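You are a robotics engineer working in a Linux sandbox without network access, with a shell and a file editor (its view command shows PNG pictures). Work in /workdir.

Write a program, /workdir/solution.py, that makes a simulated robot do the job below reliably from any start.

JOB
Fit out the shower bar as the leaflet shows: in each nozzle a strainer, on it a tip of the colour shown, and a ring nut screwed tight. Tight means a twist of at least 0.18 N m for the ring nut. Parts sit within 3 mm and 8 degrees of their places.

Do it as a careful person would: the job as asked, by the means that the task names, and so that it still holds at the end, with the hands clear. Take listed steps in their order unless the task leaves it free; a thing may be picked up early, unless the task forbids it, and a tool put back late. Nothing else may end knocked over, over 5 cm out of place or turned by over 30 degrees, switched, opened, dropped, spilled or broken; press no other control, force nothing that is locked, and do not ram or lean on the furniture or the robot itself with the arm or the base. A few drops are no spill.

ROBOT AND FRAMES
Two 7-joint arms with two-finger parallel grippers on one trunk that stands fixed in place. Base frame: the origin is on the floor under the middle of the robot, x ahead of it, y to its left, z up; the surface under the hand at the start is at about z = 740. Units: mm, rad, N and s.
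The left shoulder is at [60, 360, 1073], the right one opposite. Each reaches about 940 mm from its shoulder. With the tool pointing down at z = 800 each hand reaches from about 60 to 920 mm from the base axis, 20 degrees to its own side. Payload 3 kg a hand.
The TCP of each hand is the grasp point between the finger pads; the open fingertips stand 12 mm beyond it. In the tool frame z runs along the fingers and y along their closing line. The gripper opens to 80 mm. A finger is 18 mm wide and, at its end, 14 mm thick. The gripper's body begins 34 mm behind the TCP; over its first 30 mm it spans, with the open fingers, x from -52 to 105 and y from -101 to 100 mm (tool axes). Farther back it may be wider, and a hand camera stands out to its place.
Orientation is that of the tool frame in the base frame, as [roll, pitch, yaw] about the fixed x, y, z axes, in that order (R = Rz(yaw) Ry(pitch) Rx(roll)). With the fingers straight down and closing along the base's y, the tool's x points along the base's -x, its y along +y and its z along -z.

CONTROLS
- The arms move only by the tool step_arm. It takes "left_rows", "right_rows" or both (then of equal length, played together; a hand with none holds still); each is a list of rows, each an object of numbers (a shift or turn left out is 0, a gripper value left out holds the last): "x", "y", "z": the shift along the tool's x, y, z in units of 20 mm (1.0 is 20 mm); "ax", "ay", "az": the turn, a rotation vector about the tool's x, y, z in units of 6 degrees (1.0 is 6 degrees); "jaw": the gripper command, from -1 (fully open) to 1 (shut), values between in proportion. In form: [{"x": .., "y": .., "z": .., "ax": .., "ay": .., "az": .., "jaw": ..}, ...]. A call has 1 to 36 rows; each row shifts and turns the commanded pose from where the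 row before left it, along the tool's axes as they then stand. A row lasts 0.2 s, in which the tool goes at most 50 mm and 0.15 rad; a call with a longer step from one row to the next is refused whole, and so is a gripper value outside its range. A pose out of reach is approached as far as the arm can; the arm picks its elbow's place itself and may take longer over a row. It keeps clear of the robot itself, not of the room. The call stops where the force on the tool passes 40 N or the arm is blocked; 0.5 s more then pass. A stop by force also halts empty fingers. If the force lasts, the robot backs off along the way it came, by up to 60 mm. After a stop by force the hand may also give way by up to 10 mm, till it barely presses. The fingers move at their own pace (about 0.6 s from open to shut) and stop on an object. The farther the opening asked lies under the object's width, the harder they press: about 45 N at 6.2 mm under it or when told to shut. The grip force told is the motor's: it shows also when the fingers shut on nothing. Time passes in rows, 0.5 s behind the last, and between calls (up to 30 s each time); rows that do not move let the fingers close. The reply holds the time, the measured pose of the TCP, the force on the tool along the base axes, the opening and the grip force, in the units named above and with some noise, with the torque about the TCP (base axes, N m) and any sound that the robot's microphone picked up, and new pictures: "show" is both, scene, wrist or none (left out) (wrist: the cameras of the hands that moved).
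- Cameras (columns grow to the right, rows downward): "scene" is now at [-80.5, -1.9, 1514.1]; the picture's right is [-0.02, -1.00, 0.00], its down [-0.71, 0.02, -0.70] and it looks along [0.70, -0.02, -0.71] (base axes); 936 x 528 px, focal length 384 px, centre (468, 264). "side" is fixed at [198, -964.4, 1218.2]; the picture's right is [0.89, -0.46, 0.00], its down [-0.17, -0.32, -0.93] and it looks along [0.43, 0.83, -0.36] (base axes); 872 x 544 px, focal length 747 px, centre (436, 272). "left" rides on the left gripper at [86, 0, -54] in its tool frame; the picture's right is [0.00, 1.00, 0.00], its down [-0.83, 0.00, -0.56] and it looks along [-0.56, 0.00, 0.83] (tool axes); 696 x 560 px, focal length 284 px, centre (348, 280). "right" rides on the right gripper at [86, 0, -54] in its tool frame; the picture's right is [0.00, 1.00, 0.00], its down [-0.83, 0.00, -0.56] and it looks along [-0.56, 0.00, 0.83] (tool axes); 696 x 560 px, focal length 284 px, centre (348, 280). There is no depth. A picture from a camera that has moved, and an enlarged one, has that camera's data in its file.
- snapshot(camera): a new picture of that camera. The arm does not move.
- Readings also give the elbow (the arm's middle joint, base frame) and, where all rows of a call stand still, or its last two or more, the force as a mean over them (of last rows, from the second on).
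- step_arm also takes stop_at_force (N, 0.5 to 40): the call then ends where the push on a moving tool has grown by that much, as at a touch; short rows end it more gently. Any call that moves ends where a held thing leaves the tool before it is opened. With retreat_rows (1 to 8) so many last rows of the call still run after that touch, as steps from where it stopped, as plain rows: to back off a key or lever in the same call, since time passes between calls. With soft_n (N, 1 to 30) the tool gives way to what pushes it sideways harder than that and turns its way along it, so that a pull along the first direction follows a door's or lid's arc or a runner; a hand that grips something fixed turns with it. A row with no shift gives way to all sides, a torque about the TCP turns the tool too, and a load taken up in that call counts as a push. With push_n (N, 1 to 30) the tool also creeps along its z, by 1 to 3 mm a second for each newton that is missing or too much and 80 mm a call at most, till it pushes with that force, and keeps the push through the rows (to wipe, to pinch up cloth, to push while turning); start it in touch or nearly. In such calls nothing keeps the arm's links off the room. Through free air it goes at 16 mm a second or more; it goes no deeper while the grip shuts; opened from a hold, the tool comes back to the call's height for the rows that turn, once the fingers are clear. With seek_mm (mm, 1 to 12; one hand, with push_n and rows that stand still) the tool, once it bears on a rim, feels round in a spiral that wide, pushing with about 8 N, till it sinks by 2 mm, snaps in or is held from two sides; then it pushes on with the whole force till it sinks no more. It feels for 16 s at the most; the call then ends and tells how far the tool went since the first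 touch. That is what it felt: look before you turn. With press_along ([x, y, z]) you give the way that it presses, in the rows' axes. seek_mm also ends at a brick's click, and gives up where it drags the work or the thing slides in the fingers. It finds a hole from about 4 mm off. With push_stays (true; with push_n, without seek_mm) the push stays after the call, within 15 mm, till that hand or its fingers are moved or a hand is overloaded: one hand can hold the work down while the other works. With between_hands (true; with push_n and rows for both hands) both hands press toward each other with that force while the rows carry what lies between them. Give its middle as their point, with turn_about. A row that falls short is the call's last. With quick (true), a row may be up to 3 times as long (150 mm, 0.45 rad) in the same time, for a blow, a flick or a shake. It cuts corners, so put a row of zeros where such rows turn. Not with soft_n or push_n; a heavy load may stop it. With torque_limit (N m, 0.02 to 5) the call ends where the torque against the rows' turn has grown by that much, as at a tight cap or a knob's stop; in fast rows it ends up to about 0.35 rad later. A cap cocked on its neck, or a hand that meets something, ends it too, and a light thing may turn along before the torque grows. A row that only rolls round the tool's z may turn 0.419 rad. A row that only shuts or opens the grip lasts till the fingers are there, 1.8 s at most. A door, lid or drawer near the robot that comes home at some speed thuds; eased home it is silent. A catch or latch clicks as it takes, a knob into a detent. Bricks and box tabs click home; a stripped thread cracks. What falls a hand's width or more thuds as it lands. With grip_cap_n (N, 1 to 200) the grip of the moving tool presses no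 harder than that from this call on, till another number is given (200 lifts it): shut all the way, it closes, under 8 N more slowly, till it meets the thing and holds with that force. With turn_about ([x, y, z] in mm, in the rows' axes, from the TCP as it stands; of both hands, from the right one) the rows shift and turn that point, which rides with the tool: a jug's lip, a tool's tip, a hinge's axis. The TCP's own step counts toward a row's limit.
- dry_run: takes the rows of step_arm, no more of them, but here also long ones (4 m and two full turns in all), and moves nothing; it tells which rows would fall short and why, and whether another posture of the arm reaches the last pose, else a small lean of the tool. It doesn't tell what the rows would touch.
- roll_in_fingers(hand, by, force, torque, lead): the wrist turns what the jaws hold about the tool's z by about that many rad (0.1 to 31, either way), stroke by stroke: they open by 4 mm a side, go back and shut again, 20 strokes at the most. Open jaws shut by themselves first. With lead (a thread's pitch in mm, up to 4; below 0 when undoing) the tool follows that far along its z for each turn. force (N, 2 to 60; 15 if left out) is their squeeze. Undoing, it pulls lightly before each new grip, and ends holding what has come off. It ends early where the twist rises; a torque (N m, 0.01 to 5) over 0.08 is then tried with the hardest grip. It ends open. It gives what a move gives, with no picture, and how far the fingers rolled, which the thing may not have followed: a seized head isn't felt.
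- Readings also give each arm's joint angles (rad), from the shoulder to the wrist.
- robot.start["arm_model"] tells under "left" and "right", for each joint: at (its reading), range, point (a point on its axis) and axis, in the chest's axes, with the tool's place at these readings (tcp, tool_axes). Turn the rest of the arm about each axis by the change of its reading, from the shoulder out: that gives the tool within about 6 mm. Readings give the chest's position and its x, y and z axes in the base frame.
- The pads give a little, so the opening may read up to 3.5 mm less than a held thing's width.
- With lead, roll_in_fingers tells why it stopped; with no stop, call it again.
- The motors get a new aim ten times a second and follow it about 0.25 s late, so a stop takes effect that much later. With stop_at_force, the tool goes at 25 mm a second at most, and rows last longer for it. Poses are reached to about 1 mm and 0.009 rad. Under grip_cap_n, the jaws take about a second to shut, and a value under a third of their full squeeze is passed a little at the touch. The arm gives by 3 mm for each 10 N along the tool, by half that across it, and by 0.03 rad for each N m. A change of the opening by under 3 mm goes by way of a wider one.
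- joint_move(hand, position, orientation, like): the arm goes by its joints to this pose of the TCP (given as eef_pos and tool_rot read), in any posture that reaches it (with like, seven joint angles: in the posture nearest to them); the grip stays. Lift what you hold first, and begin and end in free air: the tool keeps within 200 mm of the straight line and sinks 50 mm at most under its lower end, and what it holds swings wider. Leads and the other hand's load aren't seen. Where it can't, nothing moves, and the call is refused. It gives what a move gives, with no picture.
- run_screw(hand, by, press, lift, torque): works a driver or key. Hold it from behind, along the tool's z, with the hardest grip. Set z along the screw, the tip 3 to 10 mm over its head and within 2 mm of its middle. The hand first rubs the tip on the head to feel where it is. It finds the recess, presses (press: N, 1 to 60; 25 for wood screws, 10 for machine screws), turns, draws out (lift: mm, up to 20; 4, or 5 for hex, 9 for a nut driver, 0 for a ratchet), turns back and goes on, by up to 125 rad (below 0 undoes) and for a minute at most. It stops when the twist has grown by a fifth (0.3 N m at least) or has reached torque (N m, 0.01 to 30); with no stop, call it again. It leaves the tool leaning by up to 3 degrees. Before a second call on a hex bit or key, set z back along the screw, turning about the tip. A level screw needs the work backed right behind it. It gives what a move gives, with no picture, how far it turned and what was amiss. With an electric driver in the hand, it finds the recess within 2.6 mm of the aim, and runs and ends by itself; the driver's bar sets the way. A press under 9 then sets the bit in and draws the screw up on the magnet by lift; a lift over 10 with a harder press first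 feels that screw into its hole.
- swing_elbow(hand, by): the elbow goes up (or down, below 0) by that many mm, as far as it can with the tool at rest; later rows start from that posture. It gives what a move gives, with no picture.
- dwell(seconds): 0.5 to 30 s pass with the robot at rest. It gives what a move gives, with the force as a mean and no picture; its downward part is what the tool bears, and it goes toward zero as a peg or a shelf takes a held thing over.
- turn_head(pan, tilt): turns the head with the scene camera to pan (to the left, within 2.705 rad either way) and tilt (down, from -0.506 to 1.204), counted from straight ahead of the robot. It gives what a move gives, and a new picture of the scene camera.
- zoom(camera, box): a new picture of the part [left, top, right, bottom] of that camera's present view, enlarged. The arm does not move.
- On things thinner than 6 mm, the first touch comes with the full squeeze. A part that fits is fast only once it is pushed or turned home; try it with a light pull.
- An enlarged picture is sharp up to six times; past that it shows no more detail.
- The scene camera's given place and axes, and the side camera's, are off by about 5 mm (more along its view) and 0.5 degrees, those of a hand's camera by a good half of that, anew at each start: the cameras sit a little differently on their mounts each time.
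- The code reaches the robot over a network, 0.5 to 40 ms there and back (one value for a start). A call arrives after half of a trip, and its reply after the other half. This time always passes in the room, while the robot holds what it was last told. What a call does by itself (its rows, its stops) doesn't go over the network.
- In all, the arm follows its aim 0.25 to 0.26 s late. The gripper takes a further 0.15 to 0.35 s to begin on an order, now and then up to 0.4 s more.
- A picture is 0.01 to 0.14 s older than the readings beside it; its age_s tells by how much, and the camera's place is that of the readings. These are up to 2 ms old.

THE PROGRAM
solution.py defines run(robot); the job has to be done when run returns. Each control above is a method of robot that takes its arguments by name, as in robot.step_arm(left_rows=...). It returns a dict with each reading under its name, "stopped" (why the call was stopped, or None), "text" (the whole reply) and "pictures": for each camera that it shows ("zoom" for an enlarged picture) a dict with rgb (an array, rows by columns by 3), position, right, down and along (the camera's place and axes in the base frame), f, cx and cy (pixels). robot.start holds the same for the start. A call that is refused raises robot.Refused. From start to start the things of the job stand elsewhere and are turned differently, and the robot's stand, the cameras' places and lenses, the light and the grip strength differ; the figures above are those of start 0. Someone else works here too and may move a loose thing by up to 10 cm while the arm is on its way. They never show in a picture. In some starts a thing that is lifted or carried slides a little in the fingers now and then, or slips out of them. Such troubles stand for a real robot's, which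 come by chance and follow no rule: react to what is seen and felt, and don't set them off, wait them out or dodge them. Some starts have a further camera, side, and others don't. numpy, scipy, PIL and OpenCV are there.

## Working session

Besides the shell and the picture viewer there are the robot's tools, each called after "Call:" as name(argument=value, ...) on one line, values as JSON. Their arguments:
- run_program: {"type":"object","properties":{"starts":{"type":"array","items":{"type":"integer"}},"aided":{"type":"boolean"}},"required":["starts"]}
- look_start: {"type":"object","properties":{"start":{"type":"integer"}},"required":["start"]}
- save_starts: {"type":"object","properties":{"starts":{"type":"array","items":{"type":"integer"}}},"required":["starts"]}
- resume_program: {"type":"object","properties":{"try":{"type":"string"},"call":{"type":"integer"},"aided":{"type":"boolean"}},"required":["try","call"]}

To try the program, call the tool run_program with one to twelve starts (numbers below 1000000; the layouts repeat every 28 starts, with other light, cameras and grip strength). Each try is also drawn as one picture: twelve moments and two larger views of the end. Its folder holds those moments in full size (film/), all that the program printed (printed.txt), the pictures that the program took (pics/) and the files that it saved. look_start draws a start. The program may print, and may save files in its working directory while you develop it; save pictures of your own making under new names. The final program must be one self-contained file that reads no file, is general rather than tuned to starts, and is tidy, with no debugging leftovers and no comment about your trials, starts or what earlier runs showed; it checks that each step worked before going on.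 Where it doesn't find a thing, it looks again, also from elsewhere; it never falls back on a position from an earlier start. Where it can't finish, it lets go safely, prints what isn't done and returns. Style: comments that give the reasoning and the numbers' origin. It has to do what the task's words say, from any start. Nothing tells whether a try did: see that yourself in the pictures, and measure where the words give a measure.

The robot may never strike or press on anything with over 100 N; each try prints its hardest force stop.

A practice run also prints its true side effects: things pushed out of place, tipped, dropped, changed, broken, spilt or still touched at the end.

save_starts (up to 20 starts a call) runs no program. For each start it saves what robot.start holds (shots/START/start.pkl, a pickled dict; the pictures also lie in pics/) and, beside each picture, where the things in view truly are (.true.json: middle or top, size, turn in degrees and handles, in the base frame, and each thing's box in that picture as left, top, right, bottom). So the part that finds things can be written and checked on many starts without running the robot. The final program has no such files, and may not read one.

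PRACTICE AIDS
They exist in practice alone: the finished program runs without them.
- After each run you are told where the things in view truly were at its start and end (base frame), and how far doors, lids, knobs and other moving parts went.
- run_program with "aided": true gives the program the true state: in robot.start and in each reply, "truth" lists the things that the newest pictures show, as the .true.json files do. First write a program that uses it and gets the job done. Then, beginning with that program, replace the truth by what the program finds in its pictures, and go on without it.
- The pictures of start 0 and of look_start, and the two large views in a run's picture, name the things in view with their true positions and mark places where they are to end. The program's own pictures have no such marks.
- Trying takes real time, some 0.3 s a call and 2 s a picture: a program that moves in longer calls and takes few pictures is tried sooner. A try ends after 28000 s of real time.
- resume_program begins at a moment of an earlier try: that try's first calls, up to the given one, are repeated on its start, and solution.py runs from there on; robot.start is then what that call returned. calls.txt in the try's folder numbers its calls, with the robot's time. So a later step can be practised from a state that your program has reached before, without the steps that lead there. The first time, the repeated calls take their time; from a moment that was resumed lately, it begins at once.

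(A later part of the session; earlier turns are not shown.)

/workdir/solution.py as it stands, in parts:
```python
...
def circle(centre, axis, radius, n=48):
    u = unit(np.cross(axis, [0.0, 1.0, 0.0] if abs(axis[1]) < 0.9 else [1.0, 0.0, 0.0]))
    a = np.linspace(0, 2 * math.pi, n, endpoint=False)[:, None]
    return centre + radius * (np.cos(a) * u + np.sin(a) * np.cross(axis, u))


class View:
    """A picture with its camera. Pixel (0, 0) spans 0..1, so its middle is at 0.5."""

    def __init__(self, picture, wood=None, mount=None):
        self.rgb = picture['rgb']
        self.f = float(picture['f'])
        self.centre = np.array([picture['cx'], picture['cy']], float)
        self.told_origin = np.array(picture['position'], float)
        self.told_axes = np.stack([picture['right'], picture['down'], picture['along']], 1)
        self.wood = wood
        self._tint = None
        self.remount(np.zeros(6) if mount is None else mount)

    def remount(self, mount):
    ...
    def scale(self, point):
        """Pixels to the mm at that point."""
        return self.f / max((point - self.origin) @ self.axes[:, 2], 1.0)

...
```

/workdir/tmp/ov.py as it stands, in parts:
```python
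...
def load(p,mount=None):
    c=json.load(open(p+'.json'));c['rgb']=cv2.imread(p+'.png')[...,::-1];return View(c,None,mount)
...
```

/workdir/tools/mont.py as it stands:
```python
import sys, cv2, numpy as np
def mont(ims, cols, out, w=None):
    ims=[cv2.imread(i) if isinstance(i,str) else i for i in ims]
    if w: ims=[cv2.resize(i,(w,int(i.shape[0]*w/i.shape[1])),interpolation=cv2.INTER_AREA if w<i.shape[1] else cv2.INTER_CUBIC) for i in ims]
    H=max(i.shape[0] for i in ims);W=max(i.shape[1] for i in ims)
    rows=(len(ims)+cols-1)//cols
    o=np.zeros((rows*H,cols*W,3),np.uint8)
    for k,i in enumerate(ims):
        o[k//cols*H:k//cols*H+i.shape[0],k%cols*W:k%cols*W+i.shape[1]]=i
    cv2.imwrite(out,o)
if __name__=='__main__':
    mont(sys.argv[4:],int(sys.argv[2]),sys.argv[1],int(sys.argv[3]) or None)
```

View /workdir/tmp/a.jpg

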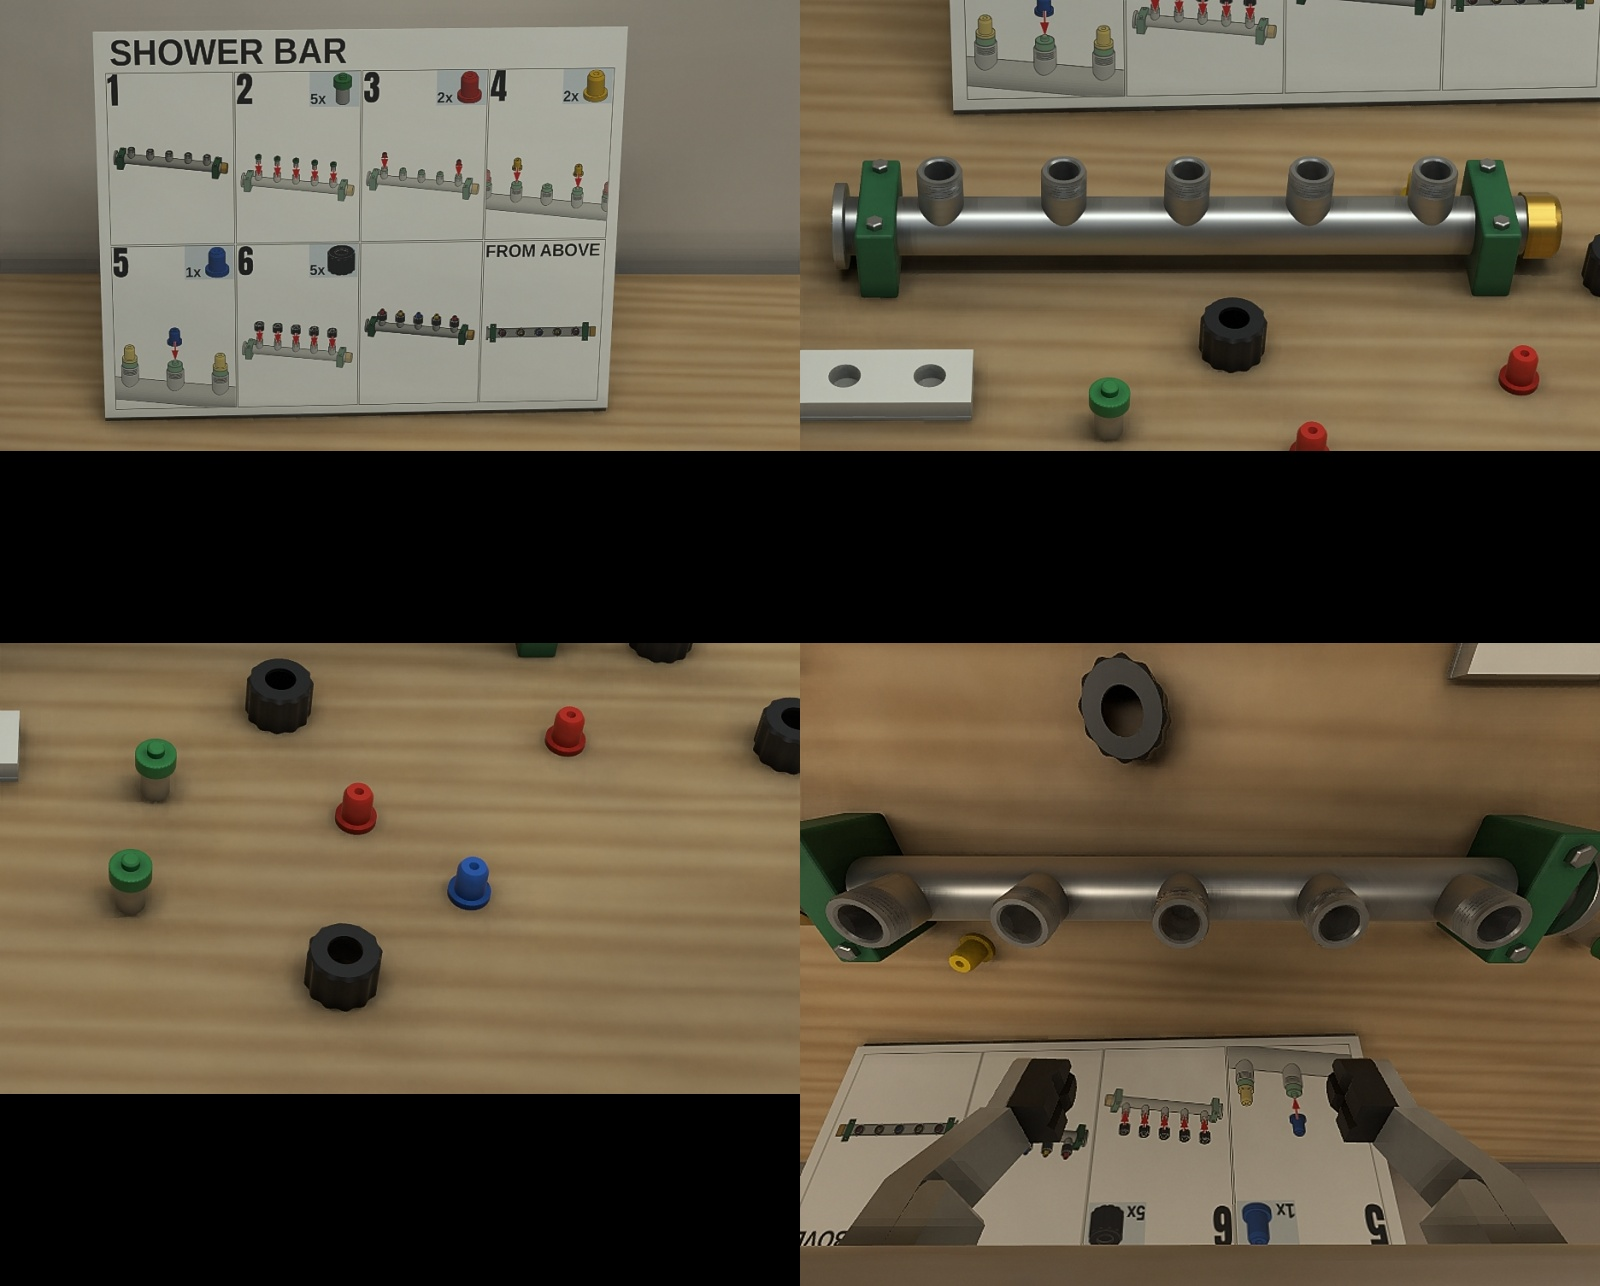

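```bash
cd /workdir && P=runs/006_start0/pics; python3 tools/mont.py tmp/a.jpg 3 600 $P/012_zoom.png $P/046_zoom.png $P/072_zoom.png $P/020_zoom.png $P/052_zoom.png $P/079_zoom.png; grep -n "dry_run" -r runs/*/solution.py | head -3; head -c 1500 runs/005_start0/printed.txt
```

```text
go [ 760. -138.  860.] err [ 1.6 -0.1  0.3] [-0.41  0.   -0.41] None 2.8 [0.222, 0.831, 0.115, 1.37, -0.105, 0.946, 0.36]
go [ 760. -138.  860.] err [1.6 0.  0.5] [-0.41  0.   -0.41] None 3.5 [0.222, 0.831, 0.115, 1.37, -0.105, 0.948, 0.36]
go [ 760.25 -138.    860.  ] err [ 1.35 -0.1   0.5 ] [-0.41  0.   -0.41] None 4.2 [0.222, 0.831, 0.115, 1.37, -0.105, 0.948, 0.36]
go [ 760.5 -138.   860. ] err [1.1 0.  0.5] [-0.41  0.   -0.41] None 4.9 [0.222, 0.831, 0.115, 1.37, -0.105, 0.948, 0.36]
go [ 760.75 -138.    860.  ] err [0.85 0.   0.5 ] [-0.41  0.   -0.41] None 5.6 [0.222, 0.831, 0.115, 1.37, -0.105, 0.948, 0.36]
go [ 761. -138.  860.] err [ 0.5  0.  -0.4] [-0.41  0.   -0.41] None 6.3 [0.222, 0.833, 0.115, 1.368, -0.105, 0.946, 0.36]
go [ 761.25 -138.    860.  ] err [ 0.25  0.   -0.3 ] [-0.41  0.   -0.41] None 7.0 [0.222, 0.833, 0.115, 1.37, -0.105, 0.946, 0.36]
go [ 761.5 -138.   860. ] err [ 0.   0.  -0.3] [-0.41  0.   -0.41] None 7.7 [0.222, 0.833, 0.115, 1.37, -0.105, 0.946, 0.36]
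go [ 761.75 -138.    860.  ] err [-0.25  0.   -0.3 ] [-0.41  0.   -0.41] None 8.4 [0.222, 0.833, 0.115, 1.37, -0.105, 0.946, 0.36]
go [ 762. -138.  860.] err [-0.5  0.  -0.3] [-0.41  0.   -0.41] None 9.1 [0.222, 0.833, 0.115, 1.37, -0.105, 0.946, 0.36]
go [ 761.75 -138.    860.  ] err [-0.25  0.   -0.3 ] [-0.41  0.   -0.41] None 9.8 [0.222, 0.833, 0.115, 1.37, -0.105, 0.946, 0.36]
go [ 761.5 -138.   860. ] err [ 0.   1.1 -0.2] [-0.41  0.   -0.41] None 10.5 [0.223, 0.834, 0.115, 1.367, -0.105, 0
```

View /workdir/tmp/a.jpg

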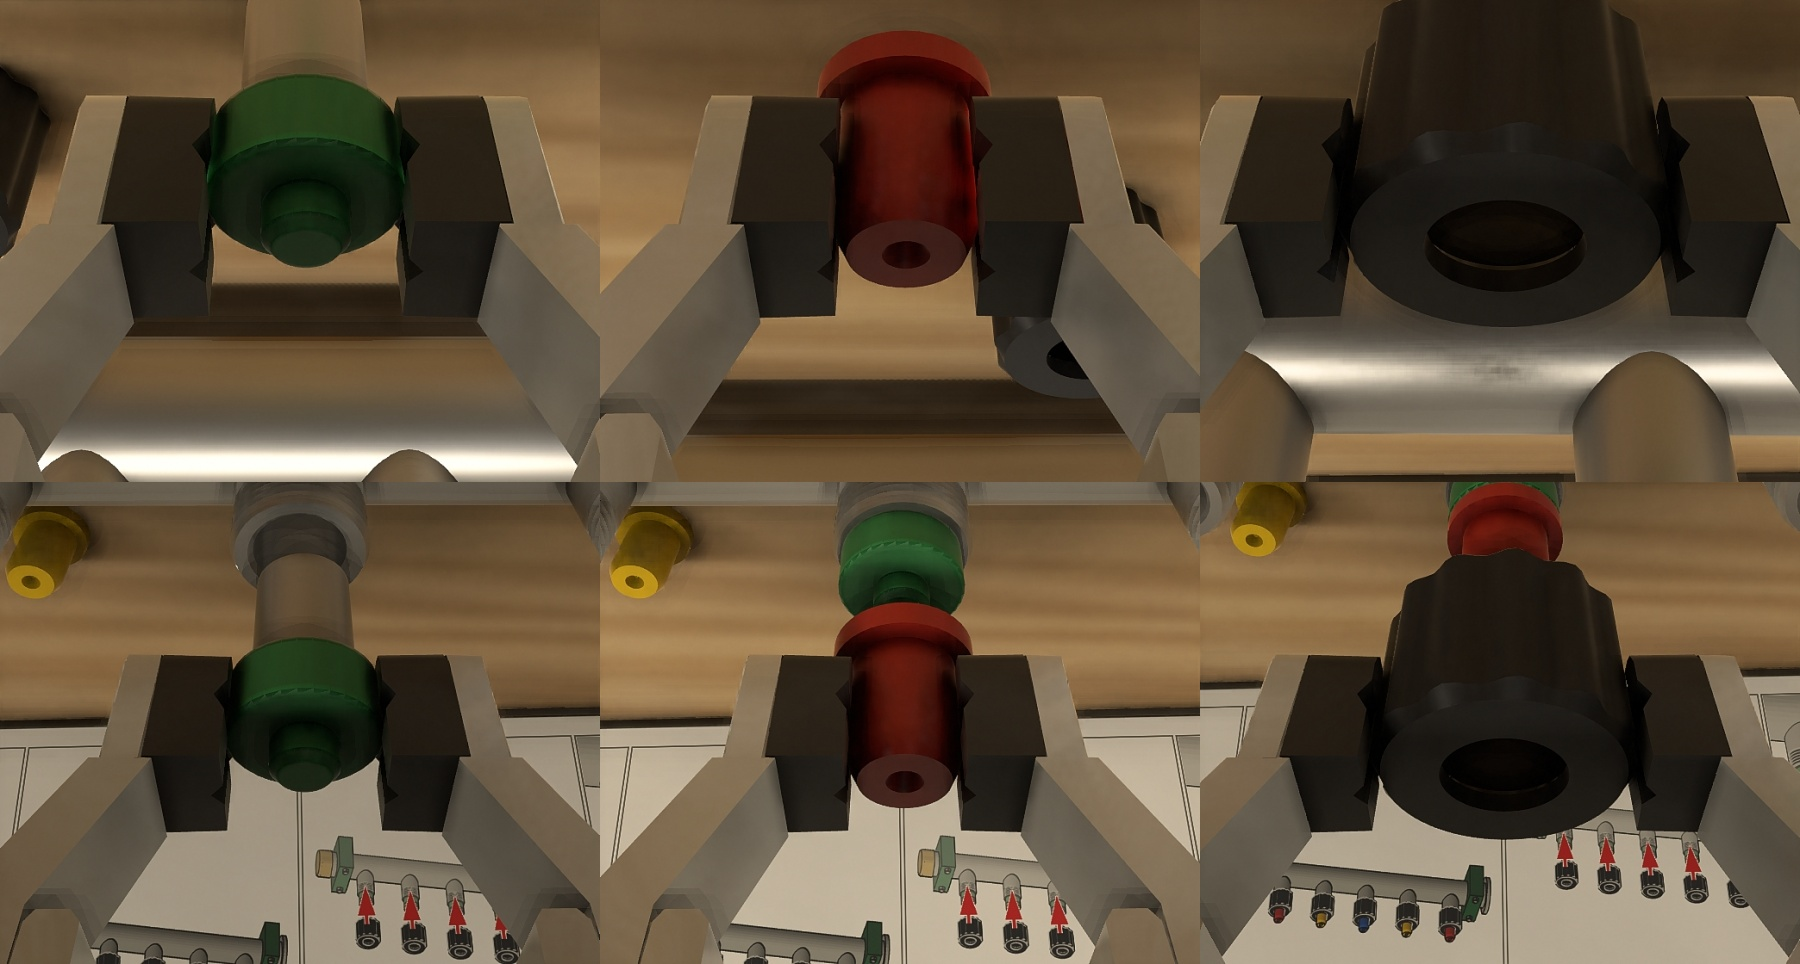

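```bash
cd /workdir && mkdir -p old && cp -r src old/src1 && cat > src/10_base.py <<'EOF'
import math
from dataclasses import dataclass

import cv2
import numpy as np
from scipy.ndimage import map_coordinates
from scipy.optimize import least_squares, linear_sum_assignment
from scipy.spatial.transform import Rotation

# ---------------------------------------------------------------------------------------------
# Geometry (mm and rad, base frame)
# ---------------------------------------------------------------------------------------------

DEG = math.pi / 180
UP = np.array([0.0, 0.0, 1.0])
LEVEL = np.array([1.0, 1.0, 0.0])        # drops the height from a vector
DOWN = np.diag([-1.0, 1.0, -1.0])        # fingers down, hand camera towards the robot
BENCH_Z = 740.0


def length(v):
    return float(np.linalg.norm(v))


def turn(rotvec):
    return Rotation.from_rotvec(rotvec).as_matrix()


def rotvec(matrix):
    return Rotation.from_matrix(matrix).as_rotvec()


def wrap(angle, middle=0.0):
    return middle + (angle - middle + math.pi) % (2 * math.pi) - math.pi


def heading(angle):
    return np.array([math.cos(angle), math.sin(angle), 0.0])


def at_height(point, z):
    return np.array([point[0], point[1], z], float)


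def tool_axes(yaw, lean):
    """Tool frame with a level closing line. Lean > 0 lowers the camera's side of the hand."""
    return turn(yaw * UP) @ turn([0.0, -lean, 0.0]) @ DOWN


def frame_along(axis):
    """Some frame whose z is the axis."""
    x = np.cross([0.0, 1.0, 0.0] if abs(axis[1]) < 0.9 else [1.0, 0.0, 0.0], axis)
    x /= length(x)
    return np.stack([x, np.cross(axis, x), axis], 1)


def box_skin(low, high, spacing):
    """Points all over the faces of a box."""
    ticks = [np.linspace(a, b, math.ceil((b - a) / spacing) + 1) for a, b in zip(low, high)]
    points = np.stack(np.meshgrid(*ticks), -1).reshape(-1, 3)
    return points[((points == low) | (points == high)).any(1)]
EOF
cat > src/15_parts.py <<'EOF'


# ---------------------------------------------------------------------------------------------
# The things of the job. Sizes were measured in enlarged hand camera pictures from several sides.
# ---------------------------------------------------------------------------------------------

class Shape:
    """A turned part, given by (radius, height over its foot) pairs.

    section goes round the cut face, rings are the edges that show crisply, flanks are the walls
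    whose outline shows, and lumps are the convex pieces that carry the part's colour.
    """

    CELL = 0.1

    def __init__(self, section, rings, flanks=(), lumps=()):
        self.rings, self.flanks, self.lumps = rings, flanks, lumps
        self.section = np.array(section, float)
        self.radius, self.height = self.section.max(0)
        # The cut face as a picture, mirrored about the axis and a shade thin, so that the
        # part's own skin does not count as hiding an edge.
        solid = np.zeros((600, 600), np.uint8)
        for side in (-1, 1):
            cv2.fillPoly(solid, [self._cells(self.section * [side, 1])], 1)
        self._solid = cv2.erode(solid, np.ones((5, 5), np.uint8))

    def _cells(self, pairs):
        return np.clip(np.round(pairs / self.CELL) + [300, 100], 0, 599).astype(np.int32)

    def edges(self, eye, above):
        """Points and tangents of the edges seen from the eye, all in the part's own frame."""
        points, tangents = [], []
        for r, z in self.rings:
            a = np.linspace(0, 2 * math.pi, int(5 * r) + 8, endpoint=False)
            points.append(np.stack([r * np.cos(a), r * np.sin(a), np.full_like(a, z)], 1))
            tangents.append(np.stack([-np.sin(a), np.cos(a), 0 * a], 1))
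        for (r0, z0), (r1, z1) in self.flanks:
            cosine = (r0 + (r1 - r0) / (z1 - z0) * (eye[2] - z0)) / (length(eye[:2]) + 1e-6)
            for side in (-1, 1) if abs(cosine) < 1 else ():
                out = heading(math.atan2(eye[1], eye[0]) + side * math.acos(cosine))
                line = np.linspace(r0 * out + z0 * UP, r1 * out + z1 * UP, int(z1 - z0))[1:-1]
                points.append(line)
                tangents.append(np.tile((r1 - r0) / (z1 - z0) * out + UP, (len(line), 1)))
        points, tangents = np.concatenate(points), np.concatenate(tangents)
        rays = (eye - points) / np.linalg.norm(eye - points, axis=1, keepdims=True)
        walk = points[:, None] + rays[:, None] * np.geomspace(0.6, 45, 24)[:, None]
        cells = self._cells(np.stack([np.hypot(walk[..., 0], walk[..., 1]), walk[..., 2]], -1))
        seen = ~self._solid[cells[..., 1], cells[..., 0]].any(1) & (points[:, 2] >= above)
        return points[seen], tangents[seen]


NOZZLE = Shape(section=[(9.52, -9), (13, -9), (13, -1.1), (11.92, 0), (9.52, 0)],
               rings=[(9.52, 0), (11.92, 0)])
STRAINER = Shape(
    section=[(0, 0), (7.7, 0), (7.7, 23), (10.6, 23), (10.6, 31.3), (4.25, 31.3), (4.25, 35), (3.7, 36), (0, 36)],
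    rings=[(7.7, 0), (10.6, 23), (10.6, 31.3), (3.7, 36)],
    flanks=[((7.7, 0), (7.7, 23)), ((10.6, 23), (10.6, 31.3))],
    lumps=[[(10.6, 23), (10.6, 31.3)], [(4.25, 31.3), (4.25, 36)]])
TIP = Shape(
    section=[(5, 0), (10.8, 0), (10.8, 4.1), (7.85, 4.1), (7.85, 18.1), (6.35, 22), (2.3, 22), (2.3, 6), (5, 6)],
    rings=[(5, 0), (10.8, 0), (10.8, 4.1), (6.35, 22), (2.3, 22)],
    flanks=[((7.85, 4.1), (7.85, 18.1))],
    lumps=[[(10.8, 0), (10.8, 4.1)], [(7.85, 4.1), (7.85, 18.1), (6.35, 22)]])
NUT = Shape(
    section=[(13.3, 0), (16.6, 0), (17.6, 1.5), (17.6, 24), (16.6, 25.5), (8.7, 25.5), (8.7, 22), (13.3, 22)],
    rings=[(13.3, 0), (16.6, 0), (16.6, 25.5), (8.7, 25.5)],
    flanks=[((18.2, 1.5), (18.2, 24))],
    lumps=[[(16.6, 0), (18.2, 1.5), (18.2, 24), (16.6, 25.5)]])
SHAPE = {'green': STRAINER, 'red': TIP, 'yellow': TIP, 'blue': TIP, 'black': NUT}


@dataclass(eq=False)
class Part:
    colour: str
    foot: np.ndarray
    axis: np.ndarray                     # from the foot to the top

    @property
    def shape(self):
        return SHAPE.get(self.colour, NOZZLE)

    @property
    def middle(self):
        return self.foot + self.axis * self.shape.height / 2

    @property
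    def tilt(self):
        return math.acos(np.clip(self.axis[2], -1, 1))

    def hoops(self, pairs, n=24):
        """Points round the part at these (radius, height) pairs."""
        a = np.linspace(0, 2 * math.pi, n, endpoint=False)
        local = [np.stack([r * np.cos(a), r * np.sin(a), np.full(n, z)], 1) for r, z in pairs]
        return self.foot + np.concatenate(local) @ frame_along(self.axis).T

    def moved(self, shift=0.0, rotation=np.eye(3), pivot=0.0):
        return Part(self.colour, pivot + shift + rotation @ (self.foot - pivot), rotation @ self.axis)
EOF
cat > src/20_vision.py <<'EOF'


# ---------------------------------------------------------------------------------------------
# Pictures
# ---------------------------------------------------------------------------------------------

class Camera:
    """A pinhole camera. Pixel (0, 0) spans 0..1, so its middle is at 0.5."""

    def __init__(self, origin, axes, f, centre):
        self.origin, self.axes, self.f, self.centre = origin, axes, f, centre

    def remounted(self, mount):
        """The camera shifted (mm) and turned (rad) in its own axes."""
        return Camera(self.origin + self.axes @ mount[:3], self.axes @ turn(mount[3:]), self.f, self.centre)

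    def depth(self, points):
        return (points - self.origin) @ self.axes[:, 2]

    def scale(self, point):
        """Pixels to the mm at that point."""
        return self.f / max(self.depth(point), 1.0)

    def project(self, points):
        d = (points - self.origin) @ self.axes
        return self.centre + self.f * d[..., :2] / np.maximum(d[..., 2:], 1.0)

    def ray(self, pixel):
        d = self.axes @ np.append((pixel - self.centre) / self.f, 1.0)
        return d / length(d)

    def on_level(self, pixel, z):
        d = self.ray(pixel)
        return self.origin + d * (z - self.origin[2]) / min(d[2], -1e-3)


def sample(image, pixels):
    at = [pixels[..., 1] - 0.5, pixels[..., 0] - 0.5]
    return np.stack([map_coordinates(layer, at, order=1) for layer in cv2.split(image)], -1)


def tint_of(rgb):
    log = np.log(cv2.GaussianBlur(rgb.astype(np.float32), (0, 0), 0.8) + 8)
    return np.dstack([log[..., 0] - log[..., 1], log[..., 2] - log[..., 1], log[..., 1]])


class View:
    """A picture with its camera.

    Colours are judged as log(R/G), log(B/G) and log G less the same for the bench's wood, which
    takes out colour cast and exposure. `hidden` marks where the hand is in the way.
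    """

    def __init__(self, rgb, camera, wood):
        self.rgb, self.camera = rgb, camera
        self.size = np.array(rgb.shape[1::-1])
        self.tint = tint_of(rgb) - wood
        self.hidden = self.cover([])
        self._edges = None

    def shows(self, points, margin=2):
        pixels = self.camera.project(points)
        return ((pixels >= margin) & (pixels < self.size - margin)).all(-1) & (self.camera.depth(points) > 5)

    def cover(self, lumps):
        """The pixels covered by convex lumps, each given by points on it."""
        mask = np.zeros(self.rgb.shape[:2], np.uint8)
        for points in lumps:
            pixels = self.camera.project(points[self.camera.depth(points) > 3]) - 0.5
            if len(pixels) > 2:
                hull = cv2.convexHull(np.round(np.clip(pixels, -2e4, 2e4) * 8).astype(np.int32))
                cv2.fillConvexPoly(mask, hull, 1, shift=3)
        return mask > 0

    def outline(self, part):
        return self.cover([part.hoops(lump) for lump in part.shape.lumps])

    def mask(self, colour):
        """The limits lie about halfway between the wood and each colour."""
        red, blue, light = cv2.split(self.tint)
        if colour == 'green':
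            return (red < -0.4) & (blue < 0.25)
        if colour == 'red':
            return red > 0.45
        if colour == 'blue':
            return (red < -0.3) & (blue > 0.55)
        if colour == 'yellow':
            return (blue < -0.4) & (abs(red) < 0.35)
        if colour == 'black':
            return (light - 2 * blue < -1.15) & (light < -0.35) & (abs(red + 0.1) < 0.3) & (blue < 0.55)
        return (blue > 0.16) & (light > -0.2) & (abs(red + 0.15) < 0.25)     # pale paper or plastic

    def edges(self, scale):
        """Gradient products xx, xy, yy: sharp, and levelled off and widened for a coarse search."""
        if self._edges is None:
            sigma = max(0.8, 0.12 * scale)
            image = cv2.GaussianBlur(self.rgb.astype(np.float32), (0, 0), sigma)
            light = cv2.GaussianBlur(image, (0, 0), 4 * sigma) + 10
            # Scaled so that a step by a given share of the light reads as about that share.
            gy, gx = (g * 2.5 * sigma / light for g in np.gradient(image, axis=(0, 1)))
            sharp = np.dstack([(gx * gx).sum(-1), (gx * gy).sum(-1), (gy * gy).sum(-1)])
            # Levelling keeps the glints on the pipe from outvoting the faint edges of a dark part.
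            even = sharp / (sharp[..., :1] + sharp[..., 2:] + 0.12 ** 2)
            self._edges = sharp, cv2.GaussianBlur(even, (0, 0), 0.25 * scale)
        return self._edges


def across(products, normals):
    """Squared gradient along the normals."""
    x, y = normals[..., 0], normals[..., 1]
    return products[..., 0] * x * x + 2 * products[..., 1] * x * y + products[..., 2] * y * y


@dataclass
class Marks:
    """Where the edges of a part were found in one view."""
    points: np.ndarray                   # on the part as it was supposed to lie
    normals: np.ndarray
    pixels: np.ndarray
    weights: np.ndarray
    scale: float
    support: float                       # near 0 on bare wood, 0.4 to 0.9 on the part

    def misfit(self, camera, points):
        """Distances across the edges. A stray edge counts less from 0.15 mm on, and as errors
        along one edge hang together, the whole view weighs like 16 points good to 0.15 mm."""
        mm = ((camera.project(points) - self.pixels) * self.normals).sum(1) / self.scale
        share = self.weights / (self.weights.sum() + 1e-6)
        return np.sign(mm) * np.sqrt(np.log1p((mm / 0.15) ** 2) * 16 * share)


def find_marks(view, part, span, roam=0.0, above=-1.0):
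    """Slide the part's edges over the picture by up to `roam` mm to where they agree best with
    it, then look for the strongest edge within `span` mm across each."""
    frame = frame_along(part.axis)
    points, tangents = part.shape.edges((view.camera.origin - part.foot) @ frame, above)
    points, tangents = part.foot + points @ frame.T, tangents @ frame.T
    scale = view.camera.scale(part.middle)
    pixels = view.camera.project(points)
    along = view.camera.project(points + 0.1 * tangents) - pixels
    along /= np.linalg.norm(along, axis=1, keepdims=True) + 1e-9
    normals = along[:, ::-1] * [1, -1]
    sharp, wide = view.edges(scale)

    ticks = np.arange(-roam, roam + 0.01, 0.4) * scale
    shifts = np.stack(np.meshgrid(ticks, ticks), -1).reshape(-1, 1, 2)
    cells = np.clip(pixels + shifts, 0, view.size - 1).astype(int)
    products = wide[cells[..., 1], cells[..., 0]]
    votes = (across(products, normals) - across(products, along)).sum(1) / max(len(points), 1)
    pixels = pixels + shifts[votes.argmax()]

    steps = np.linspace(-span, span, 25)
    trail = pixels[:, None] + normals[:, None] * (steps * scale)[:, None]
    strength = np.sqrt(np.maximum(across(sample(sharp, trail), normals[:, None]), 0))
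    peak, rows = strength.argmax(1), np.arange(len(points))
    weights = np.minimum(strength[rows, peak], 0.3) * (peak > 0) * (peak < len(steps) - 1)
    return Marks(points, normals, trail[rows, peak], weights, scale, float(votes.max()))


def fit_part(views, guess, slack, roam, frame=np.eye(3), pivot=None, above=-1.0):
    """The pose that puts the part's edges on those in the views, and how well they support it.

    slack holds how far the guess may be off: three shifts (mm) and three turns (rad, about the
    pivot) in the axes of the frame. Edges lower on the part than `above` are taken as hidden.
    """
    pivot = guess.middle if pivot is None else pivot
    slack = np.asarray(slack, float)

    def motion(q):
        return frame @ (q * slack)[:3], turn(frame @ (q * slack)[3:])

    def misfit(q):
        shift, rotation = motion(q)
        return np.concatenate([q] + [m.misfit(view.camera, pivot + shift + arms @ rotation.T)
                                     for view, m, arms in seen])

    q = np.zeros(6)
    for span, reach in ((0.9, roam), (0.7, 0.0), (0.45, 0.0)):
        shift, rotation = motion(q)
        marks = [find_marks(view, guess.moved(shift, rotation, pivot), span, reach, above) for view in views]
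        seen = [(view, m, (m.points - pivot - shift) @ rotation) for view, m in zip(views, marks)]
        q = least_squares(misfit, q, max_nfev=25).x
    part = guess.moved(*motion(q), pivot)
    return part, float(np.mean([find_marks(view, part, 0.3, 0.0, above).support for view in views]))
EOF
cat > tools/lib.py <<'EOF'
import glob, json, pickle, sys, os
os.chdir('/workdir')
for f in sorted(glob.glob('src/*.py')):
    exec(compile(open(f).read(), f, 'exec'))
np.set_printoptions(precision=2, suppress=True, linewidth=170)
def load_pic(path):
    c = json.load(open(path[:-4] + '.json')); c['rgb'] = cv2.imread(path)[..., ::-1].copy(); return c
def cam_of(p):
    return Camera(np.array(p['position'], float), np.stack([p['right'], p['down'], p['along']], 1), float(p['f']), np.array([p['cx'], p['cy']], float))
def draw(view, parts, above=-1.0, img=None, col=(255, 0, 255), gain=1.0):
    img = np.clip(view.rgb[..., ::-1] * gain, 0, 255).astype(np.uint8).copy() if img is None else img
    for part in parts:
        m = find_marks(view, part, 0.3, 0, above)
        for uv in view.camera.project(m.points):
            cv2.circle(img, tuple(np.round((uv - .5) * 8).astype(int).tolist()), 9, col, -1, cv2.LINE_AA, 3)
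    return img
sys.path.insert(0, 'tools')
from mont import mont
EOF
cat > tmp/t1.py <<'EOF'
exec(open('/workdir/tools/lib.py').read())
import time
P='runs/006_start0/pics/'
CA=np.array([[0,1,0],[-.83,0,-.56],[-.56,0,.83]]).T
mount=np.r_[CA.T@[-2.15,-1.37,.48],CA.T@np.radians([-.33,0,-.29])]
ims=[]
for n,col,h in(('012','green',33),('046','red',20),('072','black',22),('020','green',33),('052','red',20),('079','black',22)):
    p=load_pic(P+n+'_zoom.png');c=cam_of(p);v=View(p['rgb'],c.remounted(mount),0)
    tcp=c.origin-DOWN@[86,0,-54]
    t=time.time()
    part,s=fit_part([v],Part(col,tcp-h*UP,UP),[1,1,2,.02,.05,1e-3],3)
    print(n,col,part.foot-tcp,part.axis,round(s,2),round(time.time()-t,2))
    ims.append(draw(v,[part],gain=1.6))
mont(ims,3,'tmp/a.jpg',600)
EOF
python3 tmp/t1.py
```

```text
012 green [ -0.62   0.16 -32.33] [-0.02 -0.    1.  ] 0.44 0.15
046 red [  1.61   0.59 -19.09] [-0.01 -0.01  1.  ] 0.55 0.09
072 black [  2.36  -0.86 -22.73] [ 0. -0.  1.] 0.45 0.11
020 green [ -0.59  -0.09 -32.17] [-0.02 -0.    1.  ] 0.41 0.09
052 red [  1.9   -0.37 -18.73] [-0.01 -0.    1.  ] 0.51 0.09
079 black [  1.78  -0.11 -23.12] [ 0.01 -0.01  1.  ] 0.51 0.1
```

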